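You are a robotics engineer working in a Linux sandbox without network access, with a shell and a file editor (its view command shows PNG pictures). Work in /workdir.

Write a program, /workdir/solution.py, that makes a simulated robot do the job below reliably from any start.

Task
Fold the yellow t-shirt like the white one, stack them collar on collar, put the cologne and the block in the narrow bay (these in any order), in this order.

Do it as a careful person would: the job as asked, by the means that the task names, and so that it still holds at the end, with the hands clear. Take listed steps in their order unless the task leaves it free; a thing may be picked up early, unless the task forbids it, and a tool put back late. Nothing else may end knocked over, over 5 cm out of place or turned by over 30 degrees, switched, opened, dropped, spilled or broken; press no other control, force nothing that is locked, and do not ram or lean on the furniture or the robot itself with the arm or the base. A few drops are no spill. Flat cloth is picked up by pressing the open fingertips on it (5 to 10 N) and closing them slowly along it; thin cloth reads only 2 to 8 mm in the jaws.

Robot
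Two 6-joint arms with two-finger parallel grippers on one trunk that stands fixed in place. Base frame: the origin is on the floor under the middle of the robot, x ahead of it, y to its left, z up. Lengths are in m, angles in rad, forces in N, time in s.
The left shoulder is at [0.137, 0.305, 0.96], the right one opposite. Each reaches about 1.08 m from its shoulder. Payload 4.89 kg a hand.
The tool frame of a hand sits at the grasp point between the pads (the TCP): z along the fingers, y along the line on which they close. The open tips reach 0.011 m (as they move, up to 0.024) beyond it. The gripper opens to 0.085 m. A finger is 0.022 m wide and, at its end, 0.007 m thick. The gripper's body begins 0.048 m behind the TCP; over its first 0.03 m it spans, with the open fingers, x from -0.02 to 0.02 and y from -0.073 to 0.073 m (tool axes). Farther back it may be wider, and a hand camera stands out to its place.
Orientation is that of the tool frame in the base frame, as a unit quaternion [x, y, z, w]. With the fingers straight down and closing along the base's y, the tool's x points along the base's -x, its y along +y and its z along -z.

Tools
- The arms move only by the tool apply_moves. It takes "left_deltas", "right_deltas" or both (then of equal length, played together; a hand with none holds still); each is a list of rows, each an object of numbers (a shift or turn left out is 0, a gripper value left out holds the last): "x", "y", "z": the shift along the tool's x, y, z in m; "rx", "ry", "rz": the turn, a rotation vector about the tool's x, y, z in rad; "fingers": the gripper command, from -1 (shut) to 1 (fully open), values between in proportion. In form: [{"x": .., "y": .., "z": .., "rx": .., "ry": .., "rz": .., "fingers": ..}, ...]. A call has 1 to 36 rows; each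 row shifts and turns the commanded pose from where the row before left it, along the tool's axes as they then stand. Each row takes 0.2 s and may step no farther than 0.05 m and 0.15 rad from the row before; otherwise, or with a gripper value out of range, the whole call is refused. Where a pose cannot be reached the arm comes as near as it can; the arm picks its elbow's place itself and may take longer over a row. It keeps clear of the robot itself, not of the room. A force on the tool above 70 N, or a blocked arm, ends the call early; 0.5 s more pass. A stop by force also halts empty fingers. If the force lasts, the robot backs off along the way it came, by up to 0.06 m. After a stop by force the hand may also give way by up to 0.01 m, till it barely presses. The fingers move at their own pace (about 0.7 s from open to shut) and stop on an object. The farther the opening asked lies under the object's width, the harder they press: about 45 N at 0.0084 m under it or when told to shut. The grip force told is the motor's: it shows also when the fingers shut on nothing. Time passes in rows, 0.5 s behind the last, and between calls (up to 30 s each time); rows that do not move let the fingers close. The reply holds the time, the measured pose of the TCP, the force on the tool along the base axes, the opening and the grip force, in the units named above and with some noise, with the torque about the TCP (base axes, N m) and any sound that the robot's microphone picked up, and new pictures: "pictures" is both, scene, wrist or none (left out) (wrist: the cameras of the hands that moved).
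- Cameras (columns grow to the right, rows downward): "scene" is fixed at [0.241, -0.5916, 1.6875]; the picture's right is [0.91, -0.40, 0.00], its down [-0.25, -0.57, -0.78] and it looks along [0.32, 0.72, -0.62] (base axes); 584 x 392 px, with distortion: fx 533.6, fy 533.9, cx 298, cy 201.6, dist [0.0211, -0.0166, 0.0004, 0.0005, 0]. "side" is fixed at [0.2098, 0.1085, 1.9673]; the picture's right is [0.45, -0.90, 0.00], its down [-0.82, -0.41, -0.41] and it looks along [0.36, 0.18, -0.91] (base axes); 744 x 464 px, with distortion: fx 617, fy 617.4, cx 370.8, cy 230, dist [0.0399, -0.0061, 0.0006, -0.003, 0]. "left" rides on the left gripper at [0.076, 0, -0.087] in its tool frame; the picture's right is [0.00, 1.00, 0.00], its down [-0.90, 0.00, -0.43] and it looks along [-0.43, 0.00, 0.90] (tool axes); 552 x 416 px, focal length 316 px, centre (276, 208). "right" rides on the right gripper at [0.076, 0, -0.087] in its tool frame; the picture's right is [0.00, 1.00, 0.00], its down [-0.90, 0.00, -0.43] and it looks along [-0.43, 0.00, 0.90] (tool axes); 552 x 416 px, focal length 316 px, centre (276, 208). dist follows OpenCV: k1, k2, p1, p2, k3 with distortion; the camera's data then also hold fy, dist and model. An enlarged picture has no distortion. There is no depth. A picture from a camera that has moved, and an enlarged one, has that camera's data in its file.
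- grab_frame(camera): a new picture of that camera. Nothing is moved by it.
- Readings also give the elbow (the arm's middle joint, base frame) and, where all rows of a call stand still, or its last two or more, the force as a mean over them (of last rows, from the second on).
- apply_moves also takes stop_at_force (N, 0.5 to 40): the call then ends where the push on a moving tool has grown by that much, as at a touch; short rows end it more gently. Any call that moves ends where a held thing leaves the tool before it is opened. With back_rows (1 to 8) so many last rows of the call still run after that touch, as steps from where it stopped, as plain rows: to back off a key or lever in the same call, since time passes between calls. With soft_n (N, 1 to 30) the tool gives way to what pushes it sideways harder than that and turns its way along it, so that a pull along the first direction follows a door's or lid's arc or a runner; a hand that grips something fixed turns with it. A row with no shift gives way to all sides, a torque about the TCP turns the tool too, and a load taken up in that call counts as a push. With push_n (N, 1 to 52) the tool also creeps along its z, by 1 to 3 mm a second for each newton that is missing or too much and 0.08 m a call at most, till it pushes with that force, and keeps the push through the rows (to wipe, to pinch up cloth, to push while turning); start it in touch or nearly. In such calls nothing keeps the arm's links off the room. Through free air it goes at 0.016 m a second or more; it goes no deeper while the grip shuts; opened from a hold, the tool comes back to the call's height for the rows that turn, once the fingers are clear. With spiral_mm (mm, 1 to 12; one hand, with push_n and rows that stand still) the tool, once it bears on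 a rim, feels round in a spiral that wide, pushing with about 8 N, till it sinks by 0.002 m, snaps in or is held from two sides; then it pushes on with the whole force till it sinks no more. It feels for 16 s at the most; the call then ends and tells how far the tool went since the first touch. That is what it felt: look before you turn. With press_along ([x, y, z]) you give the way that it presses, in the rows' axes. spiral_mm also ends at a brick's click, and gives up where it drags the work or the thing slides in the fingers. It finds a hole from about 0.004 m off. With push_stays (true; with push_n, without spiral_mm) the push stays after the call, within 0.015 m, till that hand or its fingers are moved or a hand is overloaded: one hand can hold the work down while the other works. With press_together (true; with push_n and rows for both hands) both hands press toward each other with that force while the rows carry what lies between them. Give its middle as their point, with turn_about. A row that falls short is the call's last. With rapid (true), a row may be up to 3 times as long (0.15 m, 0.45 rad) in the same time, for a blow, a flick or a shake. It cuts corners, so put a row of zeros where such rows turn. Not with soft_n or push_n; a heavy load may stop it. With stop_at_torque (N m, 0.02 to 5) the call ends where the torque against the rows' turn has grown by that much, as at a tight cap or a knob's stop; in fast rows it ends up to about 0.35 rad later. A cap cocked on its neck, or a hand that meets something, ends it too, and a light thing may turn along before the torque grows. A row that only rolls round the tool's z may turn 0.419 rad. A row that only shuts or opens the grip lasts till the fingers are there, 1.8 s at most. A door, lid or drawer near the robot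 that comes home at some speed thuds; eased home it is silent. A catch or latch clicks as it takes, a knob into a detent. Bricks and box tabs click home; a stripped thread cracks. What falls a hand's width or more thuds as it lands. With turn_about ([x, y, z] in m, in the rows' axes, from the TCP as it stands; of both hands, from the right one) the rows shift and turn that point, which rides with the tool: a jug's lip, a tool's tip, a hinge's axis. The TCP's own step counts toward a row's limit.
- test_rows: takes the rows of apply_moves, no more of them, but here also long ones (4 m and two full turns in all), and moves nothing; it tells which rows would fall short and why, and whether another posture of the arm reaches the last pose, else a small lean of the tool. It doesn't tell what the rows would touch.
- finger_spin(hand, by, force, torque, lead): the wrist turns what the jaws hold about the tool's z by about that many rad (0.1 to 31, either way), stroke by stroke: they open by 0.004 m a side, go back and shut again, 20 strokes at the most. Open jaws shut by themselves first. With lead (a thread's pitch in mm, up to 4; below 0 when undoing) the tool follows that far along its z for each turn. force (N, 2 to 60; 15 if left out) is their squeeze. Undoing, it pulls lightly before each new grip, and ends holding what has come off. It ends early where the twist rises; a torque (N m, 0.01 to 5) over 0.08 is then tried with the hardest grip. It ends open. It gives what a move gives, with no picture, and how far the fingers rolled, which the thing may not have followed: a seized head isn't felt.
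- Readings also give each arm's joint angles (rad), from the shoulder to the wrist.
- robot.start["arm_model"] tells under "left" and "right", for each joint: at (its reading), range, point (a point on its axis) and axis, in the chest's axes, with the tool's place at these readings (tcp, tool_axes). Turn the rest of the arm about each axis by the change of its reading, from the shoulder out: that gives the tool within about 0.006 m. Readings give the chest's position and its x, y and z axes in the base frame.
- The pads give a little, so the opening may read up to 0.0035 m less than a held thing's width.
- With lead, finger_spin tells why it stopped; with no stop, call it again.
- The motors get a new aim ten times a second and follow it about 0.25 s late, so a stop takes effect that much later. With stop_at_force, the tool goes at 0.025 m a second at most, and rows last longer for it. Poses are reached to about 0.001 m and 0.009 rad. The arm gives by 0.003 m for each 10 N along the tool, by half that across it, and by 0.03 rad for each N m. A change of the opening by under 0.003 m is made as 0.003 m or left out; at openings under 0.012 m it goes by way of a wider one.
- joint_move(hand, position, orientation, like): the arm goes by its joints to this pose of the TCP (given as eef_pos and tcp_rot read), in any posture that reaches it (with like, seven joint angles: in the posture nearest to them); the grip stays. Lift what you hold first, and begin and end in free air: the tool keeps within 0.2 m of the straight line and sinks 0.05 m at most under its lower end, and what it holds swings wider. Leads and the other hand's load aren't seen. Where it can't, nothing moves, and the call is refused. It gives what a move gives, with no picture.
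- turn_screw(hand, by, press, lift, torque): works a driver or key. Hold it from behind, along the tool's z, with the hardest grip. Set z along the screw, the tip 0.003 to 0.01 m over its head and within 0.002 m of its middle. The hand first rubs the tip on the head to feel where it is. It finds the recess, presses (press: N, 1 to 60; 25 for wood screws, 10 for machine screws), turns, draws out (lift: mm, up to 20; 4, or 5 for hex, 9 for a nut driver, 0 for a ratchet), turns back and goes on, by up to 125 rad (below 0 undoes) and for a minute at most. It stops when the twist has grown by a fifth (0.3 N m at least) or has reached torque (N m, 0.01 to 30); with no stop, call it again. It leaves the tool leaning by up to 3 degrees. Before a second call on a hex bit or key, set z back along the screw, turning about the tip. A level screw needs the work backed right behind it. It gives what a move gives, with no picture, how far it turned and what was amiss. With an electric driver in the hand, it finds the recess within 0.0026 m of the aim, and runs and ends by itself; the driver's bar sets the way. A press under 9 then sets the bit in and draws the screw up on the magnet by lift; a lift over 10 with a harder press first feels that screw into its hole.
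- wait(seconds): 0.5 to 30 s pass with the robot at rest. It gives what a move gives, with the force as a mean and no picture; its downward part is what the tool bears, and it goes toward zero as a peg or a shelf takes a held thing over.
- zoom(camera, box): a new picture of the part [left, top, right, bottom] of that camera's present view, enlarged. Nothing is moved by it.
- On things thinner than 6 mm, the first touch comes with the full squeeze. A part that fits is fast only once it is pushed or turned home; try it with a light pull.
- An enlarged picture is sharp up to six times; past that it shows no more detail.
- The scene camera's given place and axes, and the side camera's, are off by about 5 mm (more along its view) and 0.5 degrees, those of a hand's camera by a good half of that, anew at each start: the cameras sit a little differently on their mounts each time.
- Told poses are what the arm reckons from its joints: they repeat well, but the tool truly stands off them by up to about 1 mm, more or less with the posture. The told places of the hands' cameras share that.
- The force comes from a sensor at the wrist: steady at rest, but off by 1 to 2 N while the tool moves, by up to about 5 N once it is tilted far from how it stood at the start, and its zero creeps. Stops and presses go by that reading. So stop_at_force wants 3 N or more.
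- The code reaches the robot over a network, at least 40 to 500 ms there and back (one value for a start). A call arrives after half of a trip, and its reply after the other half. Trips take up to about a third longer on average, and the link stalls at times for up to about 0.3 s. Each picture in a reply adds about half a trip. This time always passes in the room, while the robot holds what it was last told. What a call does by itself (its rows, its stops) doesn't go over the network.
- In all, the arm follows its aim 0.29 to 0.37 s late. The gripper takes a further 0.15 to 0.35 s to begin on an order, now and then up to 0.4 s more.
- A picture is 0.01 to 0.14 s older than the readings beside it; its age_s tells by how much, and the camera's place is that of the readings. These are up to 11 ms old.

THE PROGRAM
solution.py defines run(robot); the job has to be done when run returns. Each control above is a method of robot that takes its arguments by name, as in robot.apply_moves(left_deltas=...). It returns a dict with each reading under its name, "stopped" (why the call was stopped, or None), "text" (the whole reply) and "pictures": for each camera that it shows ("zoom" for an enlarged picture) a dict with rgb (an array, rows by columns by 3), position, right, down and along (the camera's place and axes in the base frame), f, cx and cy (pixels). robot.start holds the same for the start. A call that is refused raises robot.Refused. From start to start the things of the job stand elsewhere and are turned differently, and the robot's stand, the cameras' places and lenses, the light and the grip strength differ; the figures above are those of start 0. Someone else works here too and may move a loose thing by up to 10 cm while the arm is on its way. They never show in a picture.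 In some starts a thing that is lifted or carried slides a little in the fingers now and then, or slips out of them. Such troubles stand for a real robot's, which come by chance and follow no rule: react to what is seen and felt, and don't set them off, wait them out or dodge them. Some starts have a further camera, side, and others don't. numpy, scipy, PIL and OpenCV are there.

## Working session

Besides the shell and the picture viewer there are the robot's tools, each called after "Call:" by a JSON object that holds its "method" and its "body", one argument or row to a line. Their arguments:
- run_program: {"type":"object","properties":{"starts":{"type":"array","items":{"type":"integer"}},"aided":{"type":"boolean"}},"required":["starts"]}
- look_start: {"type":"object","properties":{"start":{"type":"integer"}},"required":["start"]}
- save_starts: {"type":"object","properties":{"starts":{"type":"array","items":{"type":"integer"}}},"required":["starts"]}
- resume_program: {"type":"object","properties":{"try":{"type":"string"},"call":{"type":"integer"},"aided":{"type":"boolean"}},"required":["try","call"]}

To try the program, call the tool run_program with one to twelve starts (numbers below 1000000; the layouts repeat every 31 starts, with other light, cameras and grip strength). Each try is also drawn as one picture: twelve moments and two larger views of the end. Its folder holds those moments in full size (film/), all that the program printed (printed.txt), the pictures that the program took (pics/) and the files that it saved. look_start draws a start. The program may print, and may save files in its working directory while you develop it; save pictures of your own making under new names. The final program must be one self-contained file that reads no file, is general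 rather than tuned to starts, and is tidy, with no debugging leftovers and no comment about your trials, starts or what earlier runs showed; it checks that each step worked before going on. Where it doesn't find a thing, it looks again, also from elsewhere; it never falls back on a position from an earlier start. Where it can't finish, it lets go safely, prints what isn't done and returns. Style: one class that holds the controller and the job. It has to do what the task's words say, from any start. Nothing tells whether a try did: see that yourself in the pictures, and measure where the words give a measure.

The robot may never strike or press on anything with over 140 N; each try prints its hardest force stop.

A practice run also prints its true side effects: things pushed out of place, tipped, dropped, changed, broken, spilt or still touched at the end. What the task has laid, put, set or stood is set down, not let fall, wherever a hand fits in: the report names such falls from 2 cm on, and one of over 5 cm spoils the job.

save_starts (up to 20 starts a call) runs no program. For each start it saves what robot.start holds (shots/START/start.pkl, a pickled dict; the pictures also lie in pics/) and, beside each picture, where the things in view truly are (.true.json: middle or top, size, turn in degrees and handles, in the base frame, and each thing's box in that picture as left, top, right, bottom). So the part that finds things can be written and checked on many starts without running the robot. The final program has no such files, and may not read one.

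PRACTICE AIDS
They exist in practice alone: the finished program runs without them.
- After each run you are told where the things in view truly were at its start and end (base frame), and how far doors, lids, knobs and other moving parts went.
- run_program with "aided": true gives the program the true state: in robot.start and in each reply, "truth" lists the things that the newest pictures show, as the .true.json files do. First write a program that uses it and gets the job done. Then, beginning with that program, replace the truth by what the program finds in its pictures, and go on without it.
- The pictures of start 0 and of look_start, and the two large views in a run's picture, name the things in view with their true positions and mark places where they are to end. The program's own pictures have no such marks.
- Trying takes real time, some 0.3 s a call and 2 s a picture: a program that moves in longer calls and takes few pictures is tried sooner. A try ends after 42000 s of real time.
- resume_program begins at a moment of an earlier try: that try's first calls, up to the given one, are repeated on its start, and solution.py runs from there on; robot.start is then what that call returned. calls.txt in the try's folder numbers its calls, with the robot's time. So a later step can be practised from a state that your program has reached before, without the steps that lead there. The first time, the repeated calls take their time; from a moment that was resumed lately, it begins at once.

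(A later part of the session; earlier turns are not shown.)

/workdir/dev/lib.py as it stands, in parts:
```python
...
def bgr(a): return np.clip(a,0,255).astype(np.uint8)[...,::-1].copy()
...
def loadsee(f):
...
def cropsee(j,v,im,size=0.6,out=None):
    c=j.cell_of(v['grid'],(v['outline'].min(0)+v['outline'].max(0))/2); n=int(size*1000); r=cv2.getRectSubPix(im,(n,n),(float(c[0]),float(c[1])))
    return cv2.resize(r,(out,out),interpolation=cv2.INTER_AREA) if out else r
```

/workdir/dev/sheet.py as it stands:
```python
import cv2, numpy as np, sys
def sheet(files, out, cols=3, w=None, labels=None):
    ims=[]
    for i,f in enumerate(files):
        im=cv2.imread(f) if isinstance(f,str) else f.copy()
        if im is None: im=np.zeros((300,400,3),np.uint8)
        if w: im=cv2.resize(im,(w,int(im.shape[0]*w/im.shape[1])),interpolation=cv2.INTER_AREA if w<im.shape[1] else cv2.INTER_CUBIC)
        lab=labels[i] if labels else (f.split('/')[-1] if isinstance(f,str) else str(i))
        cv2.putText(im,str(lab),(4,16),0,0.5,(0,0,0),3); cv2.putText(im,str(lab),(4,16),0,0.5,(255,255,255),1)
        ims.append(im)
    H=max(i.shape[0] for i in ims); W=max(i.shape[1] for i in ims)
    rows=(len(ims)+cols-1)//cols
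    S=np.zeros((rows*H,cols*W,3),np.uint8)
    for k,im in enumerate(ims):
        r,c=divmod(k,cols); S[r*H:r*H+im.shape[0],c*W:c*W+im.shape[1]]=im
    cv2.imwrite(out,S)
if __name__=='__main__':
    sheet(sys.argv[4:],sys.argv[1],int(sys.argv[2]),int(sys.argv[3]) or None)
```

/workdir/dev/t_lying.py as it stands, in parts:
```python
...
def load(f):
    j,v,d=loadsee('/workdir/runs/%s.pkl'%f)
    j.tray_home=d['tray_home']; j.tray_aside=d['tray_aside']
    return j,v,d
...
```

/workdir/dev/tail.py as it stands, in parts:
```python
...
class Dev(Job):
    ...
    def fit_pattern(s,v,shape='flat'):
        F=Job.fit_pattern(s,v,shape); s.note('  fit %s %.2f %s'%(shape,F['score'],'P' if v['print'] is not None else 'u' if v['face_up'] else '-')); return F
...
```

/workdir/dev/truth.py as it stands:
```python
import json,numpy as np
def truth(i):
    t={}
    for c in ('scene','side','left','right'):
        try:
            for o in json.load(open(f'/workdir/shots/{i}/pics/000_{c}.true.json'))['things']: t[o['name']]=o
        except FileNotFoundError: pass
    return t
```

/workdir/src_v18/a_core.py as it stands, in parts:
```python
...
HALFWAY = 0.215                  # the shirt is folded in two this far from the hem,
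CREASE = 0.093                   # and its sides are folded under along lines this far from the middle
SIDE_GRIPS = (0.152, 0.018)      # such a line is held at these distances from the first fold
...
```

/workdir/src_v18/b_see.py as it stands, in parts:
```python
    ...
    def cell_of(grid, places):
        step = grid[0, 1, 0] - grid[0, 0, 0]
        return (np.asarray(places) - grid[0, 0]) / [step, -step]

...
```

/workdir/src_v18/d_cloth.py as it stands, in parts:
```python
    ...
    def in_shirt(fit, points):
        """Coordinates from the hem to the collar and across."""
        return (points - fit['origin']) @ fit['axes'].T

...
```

```bash
cd /workdir/runs; for s in 0 2 4 6 9 14; do echo == $s; cut -c1-160 021_start$s/log.txt | grep -v 'at \[' ; done; cat 021_start2/printed.txt | tail; tail -3 021_start2/calls.txt | cut -c1-300
```

```text
== 0
   18|  14 the table is 0.740 m high
   29|  27   see01 area 0.0347 (0.24, 0.813) call 15
   29|  65 moving the cologne aside
   67|  95 moving the block aside
  101| 122   see02 area 0.0348 (0.24, 0.813) call 43
  101| 122   fit flat 0.11 -
  101| 122 hanging the shirt by two corners
  120| 308   pinch l z5 t0.0 w4 F2 r z4 t0.3 w4 F2
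  128| 451 the shirt hangs 0.36 m wide
  148| 593   see03 area 0.0847 (0.58, 0.777) call 58
  148| 593   fit flat 0.35 P
  148| 593   flat: top 1.05 sides 14.60 hem 7.78 chest 1.66 waist 0.90
  148| 593 hanging the shirt by its shoulders
  163| 706   pinch l z5 t0.0 w6 F2 r z8 t0.7 w2 F2
  169| 802 the shirt hangs 0.35 m wide
  188| 932   see04 area 0.1107 (0.74, 0.772) call 73
  188| 933   fit flat 0.39 u
  188| 933 hanging the shirt by its hem
  211|1098   pinch l z2 t0.0 w3 F2 r z5 t0.4 w4 F4
  217|1165 the shirt hangs 0.29 m wide
  238|1280   see05 area 0.1356 (0.91, 0.771) call 88
  238|1280   fit flat 0.56 P
  238|1280   flat: top 0.47 sides 0.19 hem 0.66 chest 0.00 waist 0.01
  238|1280 folding the shirt in two
  266|1556   pinch l z3 t0.0 w4 F2 r z2 t0.0 w3 F4
  271|1721 the shirt hangs 0.29 m wide
  287|1979   see06 area 0.0738 (0.52, 0.772) call 100
  287|1979   fit halved 0.62 P
  287|1979   halved: length 0.27 fold 0.22 top 0.33 chest 0.00
  296|1989 sliding the tray
  325|2025   see07 area 0.0738 (0.52, 0.772) call 116
  325|2025   fit halved 0.61 P
  325|2025   halved: length 0.27 fold 0.20 top 0.33 chest 0.00
  330|2030   order -1 side -1
  330|2030 folding the sides under and laying the shirt on the white one
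  347|2239   pinch l z5 t0.0 w4 F2 r z8 t0.3 w4 F4
  376|2720 FELL SHORT right now [0.432 0.533 0.911 0.464 0.194 0.489 0.085] want [ 0.42  -0.42   1.04   0.     0.     0.     0.085]
  382|2726   see08 area 0.0376 (0.26, 0.805) call 144
  385|2728   folded: edges 1.25 size 1.11 jutting 0.23 middle 1.06 collar 0.19 chest 0.00
  385|2728 taking the shirt out of the tray again
  400|2955   pinch l z33 t0.0 w3 F2
  414|3116 stopping: real time is up
  414|3116   widths 40.5 25.5 z 0.12 0.30
  422|3121 not done: fold the yellow t-shirt and stack it on the white one; leave the tray in its place; put the cologne into the bay; put the block into the ba
== 2
   28|  20 the table is 0.740 m high
   36|  29   see01 area 0.0349 (0.24, 0.813) call 15
== 4
   26|  20 the table is 0.741 m high
   32|  31   see01 area 0.0342 (0.24, 0.813) call 15
   32|  71 moving the cologne aside
   70|  99   see02 area 0.0342 (0.24, 0.813) call 29
   70|  99   fit flat 0.12 -
   70|  99 hanging the shirt by two corners
   92| 371   pinch l z3 t0.2 w4 F4 r z5 t0.0 w4 F3
  101| 494 the shirt hangs 0.39 m wide
  121| 625   see03 area 0.0891 (0.61, 0.776) call 44
  121| 626   fit flat 0.33 P
  121| 626 hanging the shirt by its shoulders
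  143| 813   pinch l z7 t0.7 w4 F3 r z4 t0.0 w2 F3
  149| 883 the shirt hangs 0.22 m wide
  171| 983   see04 area 0.1253 (0.86, 0.766) call 59
  171| 983   fit flat 0.56 P
  171| 983   flat: top 0.87 sides 1.00 hem 0.32 chest 3.05 waist 0.18
  171| 983 hanging the shirt by its hem
  190|1124   pinch l z7 t0.4 w3 F5 r z5 t0.3 w4 F3
  195|1189 the shirt hangs 0.27 m wide
  214|1293   see05 area 0.1372 (0.92, 0.77) call 74
  214|1293   fit flat 0.68 P
  214|1293   flat: top 0.51 sides 0.04 hem 0.19 chest 0.00 waist 0.00
  214|1293 folding the shirt in two
  232|1399   pinch l z1 t0.0 w3 F3 r z3 t0.0 w3 F3
  236|1455 the shirt hangs 0.29 m wide
  249|1544   see06 area 0.0744 (0.53, 0.778) call 86
  249|1544   fit halved 0.61 P
  249|1544   halved: length 0.31 fold 0.04 top 0.36 chest 0.00
  257|1552   order -1 side -1
  257|1552 folding the sides under and laying the shirt on the white one
  275|1805   pinch l z4 t0.0 w4 F3 r z5 t0.0 w4 F3
  312|2411   see07 area 0.0372 (0.26, 0.802) call 114
  315|2413   folded: edges 0.90 size 0.58 jutting 0.70 middle 0.56 collar 0.06 chest 0.00
  332|2429 putting the cologne into the bay
  389|2482 putting the block into the bay
  434|2525 the job is done
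== 6
   28|  21 the table is 0.739 m high
   44|  39   see01 area 0.0352 (0.24, 0.813) call 19
   44|  73 moving the block aside
   78|  95 moving the cologne aside
  107| 119   see02 area 0.0351 (0.24, 0.813) call 44
  107| 119   fit flat 0.11 -
  107| 119 hanging the shirt by two corners
  126| 332   pinch l z5 t0.2 w4 F3 r z5 t0.0 w4 F2
  134| 445 the shirt hangs 0.38 m wide
  153| 555   see03 area 0.0919 (0.61, 0.777) call 59
  153| 555   fit flat 0.39 P
  153| 555   flat: top 0.73 sides 13.91 hem 7.37 chest 1.77 waist 1.05
  153| 555 hanging the shirt by its shoulders
  176| 742   pinch l z10 t0.7 w2 F-1 r z4 t0.1 w2 F0
  182| 807 the shirt hangs 0.28 m wide
  203| 923   see04 area 0.1338 (0.9, 0.769) call 74
  203| 923   fit flat 0.57 P
  203| 923   flat: top 0.50 sides 0.31 hem 0.82 chest 0.02 waist 0.00
  203| 923 folding the shirt in two
  219|1018   pinch l z4 t0.0 w3 F2 r z2 t0.0 w4 F2
  224|1078 the shirt hangs 0.29 m wide
  240|1172   see05 area 0.0731 (0.5, 0.775) call 86
  240|1172   fit halved 0.56 P
  240|1172   halved: length 0.30 fold 0.08 top 0.37 chest 0.00
  252|1184 sliding the tray
  276|1205   see06 area 0.0730 (0.5, 0.775) call 103
  276|1205   fit halved 0.57 P
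  276|1205   halved: length 0.32 fold 0.04 top 0.35 chest 0.00
  285|1213   order -1 side -1
  285|1213 folding the sides under and laying the shirt on the white one
  303|1411   pinch l z5 t0.0 w4 F2 r z5 t0.0 w4 F2
  337|1959   see07 area 0.0383 (0.27, 0.801) call 131
  340|1961   folded: edges 0.71 size 0.84 jutting 0.21 middle 0.36 collar 0.08 chest 0.00
  342|1963 sliding the tray
  372|2019 putting the cologne into the bay
  430|2076 putting the block into the bay
  479|2119 the job is done
== 9
   20|  16 the table is 0.740 m high
   27|  26   see01 area 0.0349 (0.24, 0.813) call 13
   27|  73 moving the cologne aside
   62|  96 moving the block aside
  103| 131   see02 area 0.0350 (0.24, 0.813) call 41
  103| 131   fit flat 0.12 -
  103| 131 hanging the shirt by two corners
  103| 132 pulling the shirt within reach of both hands
  112| 198   pinch r z2 t0.0 w4 F2
  120| 253   see03 area 0.0400 (0.28, 0.802) call 49
  120| 253   fit flat 0.15 -
  120| 253 hanging the shirt by two corners
  137| 453   pinch l z4 t0.0 w4 F0 r z3 t0.0 w6 F3
  144| 560 the shirt hangs 0.33 m wide
  165| 720   see04 area 0.0602 (0.42, 0.785) call 64
  165| 720   fit flat 0.17 -
  165| 720 hanging the shirt by two corners
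  180| 862   pinch l z13 t0.5 w4 F4 r z7 t0.0 w4 F4
  185| 948 the shirt hangs 0.33 m wide
  204|1107   see05 area 0.0585 (0.4, 0.798) call 79
  204|1107   fit flat 0.26 -
  204|1107 hanging the shirt by two corners
  217|1225   pinch l z6 t0.1 w4 F2 r z4 t0.1 w5 F2
  223|1323 the shirt hangs 0.41 m wide
  242|1455   see06 area 0.0466 (0.33, 0.795) call 94
  242|1455   fit flat 0.15 -
  242|1455 hanging the shirt by two corners
  261|1657   pinch l z8 t0.0 w4 F4 r z3 t0.0 w3 F2
  267|1810 the shirt hangs 0.37 m wide
  286|2011   see07 area 0.0418 (0.3, 0.799) call 109
  286|2011   fit flat 0.17 -
  286|2011 hanging the shirt by two corners
  300|2166   pinch l z7 t0.2 w6 F3 r z4 t0.0 w5 F2
  307|2298 the shirt hangs 0.38 m wide
  325|2471   see08 area 0.0434 (0.31, 0.796) call 124
  325|2471   fit flat 0.19 -
  325|2471 hanging the shirt by two corners
  353|2806   pinch l z8 t0.6 w3 F3 r z7 t0.0 w4 F3
  359|2896 the shirt hangs 0.36 m wide
  377|3000   see09 area 0.1070 (0.72, 0.788) call 139
  377|3000   fit flat 0.33 -
  377|3000 hanging the shirt by its shoulders
  395|3131   pinch l z5 t0.2 w4 F2 r z3 t0.0 w3 F3
  401|3181 the shirt hangs 0.29 m wide
  410|3258 stopping: real time is up
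  410|3258   widths 40.7 40.0 z 0.09 0.10
  420|3263 not done: fold the yellow t-shirt and stack it on the white one; leave the tray in its place; put the cologne into the bay; put the block into the ba
== 14
   16|  12 the table is 0.741 m high
   23|  21   see01 area 0.0357 (0.24, 0.813) call 13
   23|  46 moving the block aside
   56|  71 moving the cologne aside
   90| 101   see02 area 0.0357 (0.24, 0.813) call 40
   90| 101   fit flat 0.13 -
   90| 101 hanging the shirt by two corners
  108| 275   pinch l z5 t0.0 w4 F3 r z8 t0.7 w4 F0
  116| 409 the shirt hangs 0.38 m wide
  136| 554   see03 area 0.0964 (0.65, 0.777) call 55
  136| 554   fit flat 0.32 P
  136| 554 hanging the shirt by its shoulders
  157| 725   pinch l z4 t0.1 w3 F3 r z8 t0.7 w3 F1
  163| 783 the shirt hangs 0.23 m wide
  181| 875   see04 area 0.1280 (0.85, 0.773) call 70
  181| 875   fit flat 0.47 P
  181| 875   flat: top 0.96 sides 0.76 hem 0.42 chest 0.00 waist 0.87
  181| 875 folding the shirt in two
  199|1026   pinch l z3 t0.0 w4 F4 r z3 t0.2 w3 F2
  204|1142 the shirt hangs 0.30 m wide
  221|1350   see05 area 0.0668 (0.47, 0.773) call 82
  221|1350   fit halved 0.42 P
  221|1350   halved: length 0.91 fold 0.35 top 1.03 chest 0.00
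  228|1358 sliding the tray
  250|1379   see06 area 0.0669 (0.47, 0.773) call 97
  250|1379   fit halved 0.42 P
  250|1379   halved: length 0.87 fold 0.36 top 1.03 chest 0.00
  252|1383   order 1 side -1
  252|1383 folding the sides under and laying the shirt on the white one
  269|1572   pinch l z5 t0.0 w5 F3 r z7 t0.3 w2 F2
  299|2058   see07 area 0.0347 (0.24, 0.815) call 124
  302|2060   folded: edges 0.90 size 0.70 jutting 0.28 middle 0.41 collar 0.29 chest 0.04
  303|2062 sliding the tray
  325|2157 putting the cologne into the bay
  361|2191 putting the block into the bay
  394|2222 the job is done
13 35.6 s apply_moves
14 36.0 s grab_frame
15 36.5 s zoom
```

```bash
cd /workdir/runs; for s in 17 18 24 27 28 11; do echo == $s; cut -c1-160 021_start$s/log.txt | grep -v 'at \[' ; done
```

```text
== 17
   21|  15 the table is 0.741 m high
   33|  25   see01 area 0.0355 (0.24, 0.813) call 15
   33|  45 moving the cologne aside
   52|  63 STOP stopped in row 14 (left hand): the held thing left the tool; the commanded pose is now the measured one w 24 85
   62|  69 moving the cologne aside
   92|  95 moving the block aside
  122| 121   see02 area 0.0355 (0.24, 0.813) call 51
  122| 121   fit flat 0.13 -
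  122| 121 hanging the shirt by two corners
  122| 121 pulling the shirt within reach of both hands
  136| 282   pinch l z6 t0.0 w6 F3
  144| 362   see03 area 0.0366 (0.25, 0.811) call 59
  144| 362   fit flat 0.14 -
  144| 362 hanging the shirt by two corners
  160| 482   pinch l z2 t0.1 w5 F2 r z5 t0.2 w5 F3
  170| 600 the shirt hangs 0.37 m wide
  188| 701   see04 area 0.0850 (0.56, 0.785) call 74
  188| 701   fit flat 0.30 -
  188| 701 hanging the shirt by two corners
  206| 864   pinch l z3 t0.0 w3 F2 r z3 t0.1 w5 F3
  211| 930 the shirt hangs 0.42 m wide
  229|1028   see05 area 0.0574 (0.39, 0.771) call 89
  229|1028   fit flat 0.19 -
  229|1028 hanging the shirt by two corners
  244|1142   pinch l z4 t0.0 w5 F1 r z7 t0.3 w4 F3
  249|1216 the shirt hangs 0.40 m wide
  268|1346   see06 area 0.0881 (0.59, 0.767) call 104
  268|1346   fit flat 0.26 -
  268|1346 hanging the shirt by two corners
  283|1460   pinch l z4 t0.2 w5 F1 r z3 t0.1 w5 F3
  289|1551 the shirt hangs 0.45 m wide
  308|1675   see07 area 0.0574 (0.39, 0.779) call 119
  308|1675   fit flat 0.16 -
  308|1675 hanging the shirt by two corners
  327|1921   pinch l z4 t0.1 w3 F0 r z7 t0.6 w3 F3
  335|2061 the shirt hangs 0.40 m wide
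  353|2194   see08 area 0.0480 (0.33, 0.794) call 134
  353|2194   fit flat 0.16 -
  353|2194 hanging the shirt by two corners
  370|2369   pinch l z7 t0.0 w5 F4 r z6 t0.4 w5 F3
  376|2482 the shirt hangs 0.40 m wide
  396|2639   see09 area 0.0503 (0.35, 0.794) call 149
  396|2639   fit flat 0.15 -
  396|2639 hanging the shirt by two corners
  396|2640 pulling the shirt within reach of both hands
  407|2730   pinch l z4 t0.0 w5 F3
  416|2818   see10 area 0.0519 (0.36, 0.795) call 157
  416|2819   fit flat 0.17 -
  416|2819 hanging the shirt by two corners
  430|2939   pinch l z4 t0.0 w4 F2 r z4 t0.0 w5 F3
  436|3034 the shirt hangs 0.37 m wide
  444|3138 stopping: real time is up
  444|3138   widths 40.3 39.9 z 0.09 0.09
  455|3145 not done: fold the yellow t-shirt and stack it on the white one; leave the tray in its place; put the cologne into the bay; put the block into the ba
== 18
   23|  16 the table is 0.740 m high
   31|  28   see01 area 0.0345 (0.24, 0.813) call 13
   31|  66 moving the cologne aside
   76|  99 moving the block aside
  113| 129   see02 area 0.0345 (0.24, 0.813) call 41
  113| 129   fit flat 0.14 -
  113| 129 hanging the shirt by two corners
  130| 270   pinch l z5 t0.0 w5 F2 r z6 t0.3 w4 F2
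  139| 401 the shirt hangs 0.37 m wide
  161| 552   see03 area 0.0878 (0.6, 0.774) call 56
  161| 552   fit flat 0.34 P
  161| 552   flat: top 1.00 sides 14.17 hem 7.55 chest 0.78 waist 1.01
  161| 552 hanging the shirt by its shoulders
  182| 743   pinch l z4 t0.0 w3 F2 r z8 t0.7 w4 F1
  188| 816 the shirt hangs 0.26 m wide
  209| 932   see04 area 0.1267 (0.86, 0.775) call 71
  209| 932   fit flat 0.44 P
  209| 932   flat: top 0.72 sides 0.28 hem 0.79 chest 0.00 waist 0.00
  209| 932 folding the shirt in two
  234|1166   pinch l z3 t0.0 w4 F2 r z3 t0.1 w4 F2
  239|1303 the shirt hangs 0.29 m wide
  255|1402   see05 area 0.0732 (0.52, 0.777) call 83
  255|1402   fit halved 0.59 P
  255|1402   halved: length 0.33 fold 0.26 top 0.54 chest 0.00
  266|1412 sliding the tray
  298|1446   see06 area 0.0733 (0.52, 0.777) call 99
  298|1446   fit halved 0.58 P
  298|1446   halved: length 0.42 fold 0.34 top 0.51 chest 0.00
  303|1451   order -1 side -1
  303|1451 folding the sides under and laying the shirt on the white one
  322|1656   pinch l z6 t0.0 w3 F1 r z6 t0.1 w5 F3
  361|2290   see07 area 0.0323 (0.23, 0.813) call 126
  365|2293   folded: edges 1.22 size 1.07 jutting 0.67 middle 1.04 collar 0.39 chest 0.00
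  365|2293 taking the shirt out of the tray again
  376|2433   pinch l z30 t0.0 w4 F4
  394|2670   see08 area 0.0498 (0.34, 0.8) call 137
  399|2673 sliding the tray
  432|2707   see09 area 0.0496 (0.34, 0.8) call 151
  432|2707   fit flat 0.13 -
  432|2707 hanging the shirt by two corners
  449|2848   pinch l z9 t0.3 w4 F2 r z6 t0.4 w4 F1
  456|2949 the shirt hangs 0.39 m wide
  463|3058 stopping: real time is up
  463|3058   widths 40.1 40.1 z 0.09 0.09
  475|3070 not done: fold the yellow t-shirt and stack it on the white one; leave the tray in its place; put the cologne into the bay; put the block into the ba
== 24
   26|  18 the table is 0.740 m high
   32|  25   see01 area 0.0361 (0.24, 0.813) call 15
   32|  80 moving the block aside
   67| 104 moving the cologne aside
   95| 127   see02 area 0.0360 (0.24, 0.813) call 40
   95| 127   fit flat 0.13 -
   95| 127 hanging the shirt by two corners
  109| 240   pinch l z4 t0.3 w4 F3 r z7 t0.3 w4 F3
  118| 367 the shirt hangs 0.39 m wide
  136| 472   see03 area 0.0952 (0.63, 0.773) call 55
  136| 473   fit flat 0.41 P
  136| 473   flat: top 0.74 sides 13.27 hem 6.90 chest 1.92 waist 1.18
  136| 473 hanging the shirt by its shoulders
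  153| 619   pinch l z8 t0.6 w2 F-0 r z5 t0.4 w4 F2
  160| 715 the shirt hangs 0.37 m wide
  178| 819   see04 area 0.1075 (0.72, 0.775) call 70
  178| 820   fit flat 0.36 u
  178| 820 hanging the shirt by two corners
  192| 906   pinch l z8 t0.7 w3 F4 r z8 t0.7 w4 F5
  200|1016 the shirt hangs 0.47 m wide
  223|1110   see05 area 0.1029 (0.7, 0.762) call 88
  223|1110   fit flat 0.39 P
  223|1110   flat: top 0.63 sides 14.08 hem 7.76 chest 0.00 waist 0.00
  223|1110 hanging the shirt by its shoulders
  240|1248   pinch l z2 t0.1 w4 F2 r z2 t0.0 w4 F3
  246|1364 the shirt hangs 0.25 m wide
  267|1473   see06 area 0.1336 (0.89, 0.77) call 106
  267|1473   fit flat 0.53 P
  267|1473   flat: top 0.66 sides 0.59 hem 0.54 chest 0.00 waist 0.00
  267|1473 folding the shirt in two
  286|1654   pinch l z3 t0.2 w4 F2 r z3 t0.1 w4 F2
  290|1799 the shirt hangs 0.30 m wide
  307|2116   see07 area 0.0755 (0.52, 0.77) call 118
  307|2116   fit halved 0.68 P
  307|2116   halved: length 0.19 fold 0.28 top 0.26 chest 0.00
  320|2128 sliding the tray
  343|2148   see08 area 0.0755 (0.52, 0.77) call 135
  343|2149   fit halved 0.68 P
  343|2149   halved: length 0.12 fold 0.29 top 0.26 chest 0.00
  351|2156   order -1 side -1
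  351|2156 folding the sides under and laying the shirt on the white one
  363|2256   pinch l z6 t0.2 w5 F3 r z5 t0.0 w4 F3
  394|2661   see09 area 0.0393 (0.28, 0.814) call 163
  396|2663 taking the shirt out of the tray again
  405|2762   pinch l z34 t0.0 w4 F2
  415|2903 FELL SHORT left now [ 0.91  -0.093  0.907 -0.34   0.968 -0.628  0.   ] want [ 0.906 -0.132  0.77  -0.461  0.335 -0.219  0.   ]
  424|2935   see10 area 0.0326 (0.19, 0.836) call 175
  431|2940 taking the shirt out of the tray again
  446|3082   pinch r z20 t0.1 w4 F2
  457|3195 stopping: real time is up
  457|3195   widths 85.3 39.7 z 0.30 0.12
  466|3202 not done: fold the yellow t-shirt and stack it on the white one; leave the tray in its place; put the cologne into the bay; put the block into the ba
== 27
   19|  14 the table is 0.740 m high
   26|  22   see01 area 0.0346 (0.24, 0.813) call 13
   26|  45 moving the block aside
   65|  75 moving the cologne aside
  106| 110   see02 area 0.0345 (0.24, 0.813) call 40
  106| 111   fit flat 0.13 -
  106| 111 hanging the shirt by two corners
  122| 232   pinch l z5 t0.0 w5 F2 r z7 t0.5 w4 F2
  131| 369 the shirt hangs 0.37 m wide
  152| 529   see03 area 0.0891 (0.61, 0.776) call 55
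  152| 529   fit flat 0.33 P
  152| 529 hanging the shirt by its shoulders
  172| 677   pinch l z5 t0.0 w2 F2 r z9 t0.6 w3 F2
  178| 748 the shirt hangs 0.25 m wide
  197| 828   see04 area 0.1320 (0.89, 0.768) call 70
  197| 828   fit flat 0.57 P
  197| 828   flat: top 0.69 sides 0.28 hem 0.74 chest 0.00 waist 0.00
  197| 828 folding the shirt in two
  217| 964   pinch l z3 t0.0 w4 F2 r z4 t0.1 w4 F3
  221|1028 the shirt hangs 0.29 m wide
  238|1122   see05 area 0.0695 (0.5, 0.767) call 82
  238|1122   fit halved 0.51 P
  238|1122   halved: length 0.66 fold 0.09 top 0.83 chest 0.00
  248|1132 sliding the tray
  271|1154   see06 area 0.0695 (0.5, 0.767) call 97
  271|1154   fit halved 0.51 P
  271|1154   halved: length 0.61 fold 0.08 top 0.83 chest 0.00
  275|1159   order 1 side -1
  275|1159 folding the sides under and laying the shirt on the white one
  294|1360   pinch l z6 t0.0 w9 F2 r z8 t0.3 w4 F3
  329|1881   see07 area 0.0352 (0.25, 0.805) call 124
  332|1883   folded: edges 1.07 size 0.90 jutting 0.21 middle 0.73 collar 0.19 chest 0.00
  332|1883 taking the shirt out of the tray again
  343|2025   pinch l z31 t0.0 w4 F5
  360|2275   see08 area 0.0379 (0.26, 0.795) call 135
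  365|2279 sliding the tray
  388|2300   see09 area 0.0384 (0.26, 0.795) call 148
  388|2300   fit flat 0.17 P
  388|2300 hanging the shirt by two corners
  388|2301 pulling the shirt within reach of both hands
  400|2432   pinch l z7 t0.0 w4 F3
  409|2542   see10 area 0.0386 (0.26, 0.794) call 156
  409|2542   fit flat 0.17 u
  409|2542 hanging the shirt by two corners
  429|2778   pinch l z8 t0.0 w3 F2 r z9 t0.4 w4 F3
  434|2880 the shirt hangs 0.30 m wide
  442|3008 stopping: real time is up
  442|3008   widths 39.6 40.7 z 0.09 0.10
  444|3017 STOP stopped in row 12 (right hand): the force on the tool passed its limit at 90 N (the readings are from after the stop) (hand on the w 76 40
  448|3018 STOP stopped (right hand): the force on the tool passed its limit at 89 N (the readings are from after the stop) (hand on the other arm w 76 40
  454|3022 FELL SHORT right now [ 0.407 -0.416  1.068 -0.024 -0.044 -0.021  0.085] want [ 0.42  -0.42   1.04  -0.     0.     0.     0.085]
  455|3023 not done: fold the yellow t-shirt and stack it on the white one; leave the tray in its place; put the cologne into the bay; put the block into the ba
== 28
   29|  20 the table is 0.739 m high
   36|  28   see01 area 0.0357 (0.24, 0.813) call 15
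   36|  89 moving the block aside
   91| 128 moving the cologne aside
  141| 172   see02 area 0.0358 (0.24, 0.813) call 45
  141| 172   fit flat 0.13 -
  141| 172 hanging the shirt by two corners
  156| 295   pinch l z4 t0.1 w5 F2 r z5 t0.0 w4 F3
  165| 433 the shirt hangs 0.37 m wide
  189| 560   see03 area 0.0935 (0.61, 0.776) call 60
  189| 560   fit flat 0.35 P
  189| 560   flat: top 0.84 sides 13.64 hem 7.06 chest 2.18 waist 1.51
  189| 560 hanging the shirt by its shoulders
  215| 775   pinch l z7 t0.5 w2 F3 r z3 t0.0 w3 F2
  222| 850 the shirt hangs 0.24 m wide
  244| 955   see04 area 0.1199 (0.79, 0.775) call 75
  244| 955   fit flat 0.45 P
  244| 955   flat: top 1.03 sides 0.69 hem 0.31 chest 9.32 waist 1.91
  244| 955 hanging the shirt by its hem
  265|1088   pinch l z9 t0.5 w3 F2 r z6 t0.4 w3 F3
  271|1162 the shirt hangs 0.27 m wide
  293|1285   see05 area 0.1368 (0.9, 0.775) call 90
  293|1286   fit flat 0.62 P
  293|1286   flat: top 0.48 sides -0.15 hem 0.23 chest 0.00 waist 0.00
  293|1286 folding the shirt in two
  320|1532   pinch l z3 t0.0 w4 F3 r z3 t0.0 w3 F2
  325|1619 the shirt hangs 0.28 m wide
  343|1776   see06 area 0.0723 (0.5, 0.774) call 102
  343|1776   fit halved 0.53 P
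  343|1776   halved: length 0.30 fold 0.13 top 0.26 chest 0.00
  353|1783   order 1 side -1
  353|1783 folding the sides under and laying the shirt on the white one
  369|1978   pinch l z7 t0.0 w3 F2 r z6 t0.2 w2 F2
  414|2509   see07 area 0.0464 (0.32, 0.818) call 130
  418|2512   folded: edges 2.92 size 3.27 jutting 1.54 middle 1.08 collar 0.15 chest 0.05
  418|2512 taking the shirt out of the tray again
  430|2631   pinch l z33 t0.0 w3 F2
  439|2759 FELL SHORT left now [ 0.99   0.047  1.005 -0.247  0.855 -0.367  0.   ] want [ 0.95  -0.048  0.769 -0.395  0.354 -0.186  0.   ]
  455|2803   see08 area 0.0378 (0.22, 0.834) call 145
  465|2810 taking the shirt out of the tray again
  476|2941   pinch l z35 t0.1 w4 F2
  485|3087 FELL SHORT left now [ 0.973  0.101  0.971 -0.211  0.833 -0.315  0.   ] want [ 0.95  -0.048  0.769 -0.411  0.354 -0.186  0.   ]
  489|3122 stopping: real time is up
  489|3122   widths 40.5 85.3 z 0.32 0.30
  499|3131 not done: fold the yellow t-shirt and stack it on the white one; leave the tray in its place; put the cologne into the bay; put the block into the ba
== 11
   29|  21 the table is 0.740 m high
   36|  29   see01 area 0.0354 (0.24, 0.813) call 15
   54|  84 sliding the tray
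   81| 113 moving the block aside
  120| 141 moving the cologne aside
  168| 191   see02 area 0.0353 (0.24, 0.813) call 57
  168| 191   fit flat 0.14 -
  168| 191 hanging the shirt by two corners
  183| 310   pinch l z4 t0.2 w4 F2 r z5 t0.0 w4 F3
  193| 461 the shirt hangs 0.38 m wide
  211| 593   see03 area 0.0897 (0.59, 0.774) call 69
  211| 593   fit flat 0.38 P
  211| 593   flat: top 1.05 sides 14.07 hem 7.28 chest 6.08 waist 0.76
  211| 593 hanging the shirt by its shoulders
  230| 760   pinch l z2 t0.0 w4 F2 r z2 t0.0 w4 F2
  237| 876 the shirt hangs 0.38 m wide
  242| 946 FELL SHORT left now [ 1.05   0.074  1.154 -0.529  0.805 -0.417  0.   ] want [ 0.638  0.08   0.743 -0.596 -0.    -0.003  0.   ] right now [ 1.072 -0.3
  242| 946 the hold on the shirt was lost
  242| 946   widths 3.5 4.0 z 0.41 0.41
  260|1033   see04 area 0.0429 (0.27, 0.801) call 85
  260|1033   fit flat 0.20 u
  260|1033 hanging the shirt by two corners
  280|1266   pinch l z7 t0.7 w4 F2 r z13 t0.6 w4 F2
  286|1350 the shirt hangs 0.29 m wide
  302|1486   see05 area 0.0932 (0.62, 0.78) call 97
  302|1486   fit flat 0.19 -
  302|1486 hanging the shirt by two corners
  317|1612   pinch l z8 t0.4 w4 F3 r z3 t0.0 w3 F3
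  325|1750 the shirt hangs 0.46 m wide
  346|1929   see06 area 0.0712 (0.49, 0.776) call 112
  346|1930   fit flat 0.25 -
  346|1930 hanging the shirt by its hem
  365|2160   pinch l z7 t0.5 w3 F2 r z4 t0.0 w5 F3
  371|2246 the shirt hangs 0.24 m wide
  393|2424   see07 area 0.0813 (0.54, 0.777) call 127
  393|2424   fit flat 0.20 -
  393|2424 hanging the shirt by two corners
  417|2671   pinch l z8 t0.6 w3 F0 r z6 t0.0 w3 F3
  424|2766 the shirt hangs 0.43 m wide
  442|2901   see08 area 0.0650 (0.44, 0.777) call 139
  442|2901   fit flat 0.18 -
  442|2901 hanging the shirt by two corners
  458|3044   pinch l z5 t0.2 w3 F2 r z7 t0.0 w5 F3
  465|3122 the shirt hangs 0.43 m wide
  473|3197 stopping: real time is up
  473|3197   widths 40.0 39.5 z 0.09 0.09
  483|3203 not done: fold the yellow t-shirt and stack it on the white one; leave the tray in its place; put the cologne into the bay; put the block into the ba
```

```bash
cd /workdir/dev; cat t_end.py; cat t_flaw.py; python3 t_end.py 400 4 021_start0/see08 021_start4/see07 021_start6/see07 021_start14/see07 021_start18/see07 021_start24/see09 021_start27/see07 021_start28/see07; free -g
```

```text
from lib import *
import os
# usage: t_end.py px cols run/seeNN ... : rectifies the last hand picture before that call into the pile's frame
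def pile_map(j,p,h,size=0.32):
    t=(np.arange(int(size*1000))+.5)*.001-size/2; U,V=np.meshgrid(t,-t); g=j.pile['centre']+U[...,None]*j.pile['along']+V[...,None]*left_of(j.pile['along'])
    return j.rectify(p,g,j.z+h),U,V
if __name__=='__main__':
  ims=[];labs=[]
  for a in sys.argv[3:]:
    f='/workdir/runs/'+a+'.pkl'; j,v,d=loadsee(f); R=os.path.dirname(f)
    calls=[l.split() for l in open(R+'/calls.txt')]; n=sum(c[-1] in('grab_frame','zoom') for c in calls[:d['call']])
    fs=[x for x in sorted(glob.glob(R+'/pics/*.png')) if '/000_' not in x][:n]; p=loadpic([x for x in fs if x.endswith(('left.png','right.png'))][-1])
    (rgb,ok),U,V=pile_map(j,p,0.04); m=largest(j.coloured(rgb,'yellow')); L,W=j.pile['size']/2
    print(a,'eye',j.within(j.pile,p['position'][:2]),'u',np.array([U[m].min()+L,U[m].max()-L]),'v',np.array([V[m].min()+W,V[m].max()-W]),j.pile['size'],'top',d['truth']['top_z'] if d['truth'] else '')
    im=cv2.resize(bgr(rgb*190/np.median(rgb[m][:,0])),(int(sys.argv[1]),)*2); k=int(sys.argv[1])/0.32
    cv2.rectangle(im,(int((.16-L)*k),int((.16-W)*k)),(int((.16+L)*k),int((.16+W)*k)),(255,0,0),1); ims.append(im); labs.append(a)
  sheet(ims,'/workdir/view/a.png',int(sys.argv[2]),labels=labs)
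from lib import *
# usage: t_flaw.py px cols run/seeNN[:shape]...
ims=[];labs=[]
def worst(s,**f): print('    ',' '.join('%s %.2f'%kv for kv in f.items())); return max(f.values())
Job.worst=worst
for a in sys.argv[3:]:
  a,_,shape=a.partition(':')
  for f in sorted(glob.glob('/workdir/runs/'+a+'.pkl')):
    j,v,d=loadsee(f); sh=shape or d.get('shape','flat'); n=f[15:-4].replace('start','').replace('see',''); F=j.fit_pattern(v,sh)
    print(n,sh,'score %.2f'%F['score'],'area %.3f'%(v['mask'].sum()*1e-6),'P' if v['print'] is not None else 'u' if v['face_up'] else '-',end='')
    r=j.stack_flaw(v) if sh=='folded' else j.halved_flaw(v,F) if sh=='halved' else j.flat_flaw(v,F)
    if r==np.inf: print()
    im=bgr(v['rgb']*190/np.median(v['rgb'][v['mask']][:,0])); h=SHAPES[sh][0]
    if sh=='folded': poly(j,im,v['grid'],j.corners_of(j.pile),(255,0,0),True,1)
    else: poly(j,im,v['grid'],F['origin']+np.vstack([h,h[::-1]*[1,-1]])@F['axes'],(255,0,0),True,1)
    ims.append(cropsee(j,v,im,0.36 if sh=='folded' else 0.6,int(sys.argv[1]))); labs.append(n+' %.1f'%r)
sheet(ims,'/workdir/view/a.png',int(sys.argv[2]),labels=labs)
021_start0/see08 eye [ 0.018 -0.006] u [-0.016  0.007] v [-0.008 -0.025] [0.225 0.186] top 0.805
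021_start4/see07 eye [-0.166  0.073] u [-0.011  0.001] v [-0.014 -0.018] [0.225 0.186] top 0.802
021_start6/see07 eye [-0.115  0.046] u [-0.015  0.002] v [-0.003 -0.008] [0.225 0.188] top 0.801
021_start14/see07 eye [-0.015  0.014] u [-0.019 -0.01 ] v [ 0.001 -0.012] [0.227 0.189] top 0.815
021_start18/see07 eye [ 0.002 -0.021] u [-0.014 -0.001] v [-0.005 -0.024] [0.225 0.186] top 0.813
021_start24/see09 eye [-0.167  0.068] u [-0.046 -0.01 ] v [-0.016 -0.026] [0.227 0.187] top 0.814
021_start27/see07 eye [-0.014  0.015] u [-0.017 -0.008] v [-0.003 -0.02 ] [0.224 0.187] top 0.805
021_start28/see07 eye [-0.212  0.115] u [-0.045  0.005] v [-0.053 -0.018] [0.229 0.189] top 0.818
               total        used        free      shared  buff/cache   available
Mem:               3           0           3           0           0           3
Swap:              0           0           0
```

View /workdir/view/a.png

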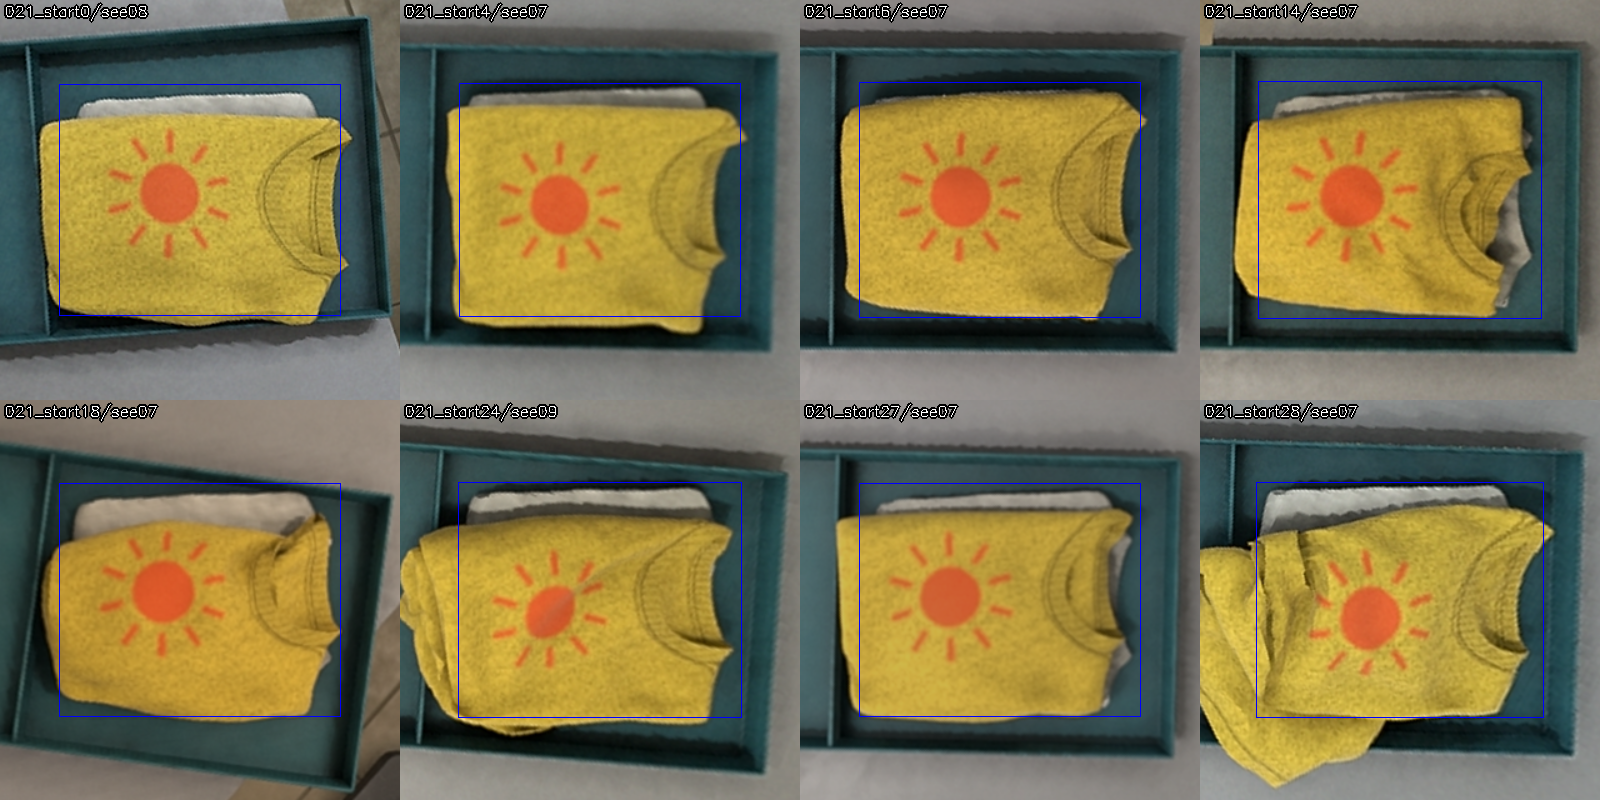

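```bash
cd /workdir/dev; cat > t_shots.py <<'E'
from lib import *
ims=[];labs=[]
for r in sys.argv[3:]:
  for f in sorted(glob.glob('/workdir/runs/%s/shot*.png'%r)):
    im=cv2.imread(f); k=int(sys.argv[1])/max(im.shape); ims.append(cv2.resize(im,None,fx=k,fy=k,interpolation=cv2.INTER_AREA)); labs.append(r[4:]+f.split('/')[-1][4:-10])
sheet(ims,'/workdir/view/a.png',int(sys.argv[2]),labels=labs)
E
python3 t_shots.py 280 7 021_start6 021_start18 021_start24 021_start28
```

```text
(no output)
```

View /workdir/view/a.png

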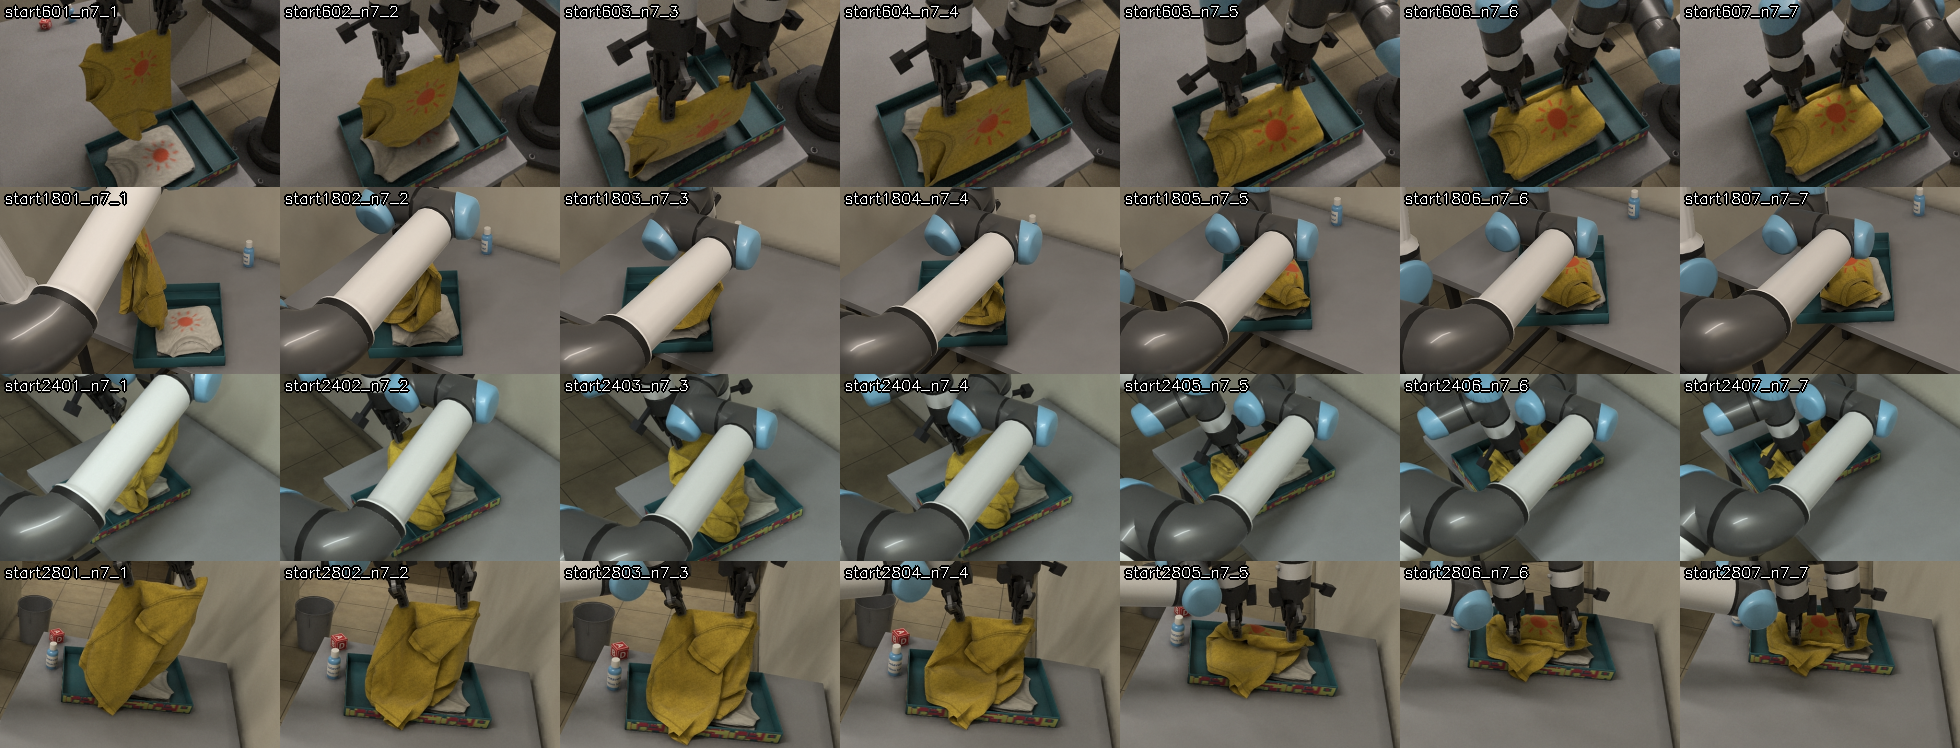

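```bash
cd /workdir/dev; cat > t_hem.py <<'E'
from lib import *
ims=[];labs=[]
for a in sys.argv[3:]:
  for f in sorted(glob.glob('/workdir/runs/'+a+'.pkl')):
    j,v,d=loadsee(f)
    if d.get('shape')!='halved': continue
    F=j.fit_pattern(v,'halved'); T=d['truth']
    k=[x for x in T if 'corner' in x][0]; c=np.array(T[k])
    print(f[14:],'hem',j.in_shirt(F,c[:2,:2]).ravel(),'z',c[:2,2]-j.z,'sleeves',j.in_shirt(F,c[2:,:2]).ravel())
    im=bgr(v['rgb']*190/np.median(v['rgb'][v['mask']][:,0]))
    for p in c[:2,:2]: cv2.circle(im,tuple(int(x) for x in j.cell_of(v['grid'],p)),5,(255,0,0),-1)
    for g in SIDE_GRIPS: cv2.circle(im,tuple(int(x) for x in j.cell_of(v['grid'],F['origin']+np.array([HALFWAY+g,-CREASE])@F['axes'])),5,(0,0,0),-1)
    ims.append(cropsee(j,v,im,0.56,int(sys.argv[1]))); labs.append(f[18:-4])
sheet(ims,'/workdir/view/a.png',int(sys.argv[2]),labels=labs)
E
python3 t_hem.py 400 4 021_start0/see07 021_start4/see06 021_start6/see06 021_start14/see06 021_start18/see06 021_start24/see08 021_start27/see06 021_start28/see06; python3 -c "
import pickle;print(pickle.load(open('/workdir/runs/021_start28/see06.pkl','rb'))['truth'])"
```

```text
021_start0/see07.pkl hem [ 0.212 -0.151  0.375 -0.194] z [0.002 0.009] sleeves [0.406 0.162 0.22  0.165]
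021_start4/see06.pkl hem [ 0.22  -0.161  0.376 -0.19 ] z [0.023 0.013] sleeves [0.405 0.159 0.218 0.162]
021_start6/see06.pkl hem [ 0.209 -0.156  0.375 -0.171] z [0.021 0.016] sleeves [0.361 0.185 0.208 0.169]
021_start14/see06.pkl hem [ 0.231  0.155  0.212 -0.171] z [0.017 0.019] sleeves [ 0.36  -0.207  0.345  0.199]
021_start18/see06.pkl hem [ 0.213 -0.146  0.378 -0.184] z [0.017 0.014] sleeves [0.347 0.222 0.211 0.171]
021_start24/see08.pkl hem [ 0.215 -0.158  0.342 -0.22 ] z [0.023 0.011] sleeves [0.421 0.149 0.217 0.16 ]
021_start27/see06.pkl hem [ 0.225  0.168  0.214 -0.152] z [0.005 0.023] sleeves [ 0.343 -0.198  0.373  0.184]
021_start28/see06.pkl hem [ 0.369 -0.189  0.425  0.147] z [0.011 0.007] sleeves [ 0.222  0.156  0.218 -0.168]
{'name': 'yellow t-shirt', 'centre': [0.791, -0.268, 0.748], 'corners': [[0.796, -0.075, 0.75], [0.64, -0.377, 0.746], [0.83, -0.448, 0.764], [0.933, -0.141, 0.751]], 'top_z': 0.774, 'own_corners': [[0.643, -0.367, 0.742], [0.76, -0.135, 0.742], [0.826, -0.119, 0.741], [0.733, -0.424, 0.741]], 'lies_open': 0.5, 'neck': [0.688, -0.245, 0.746]}
```

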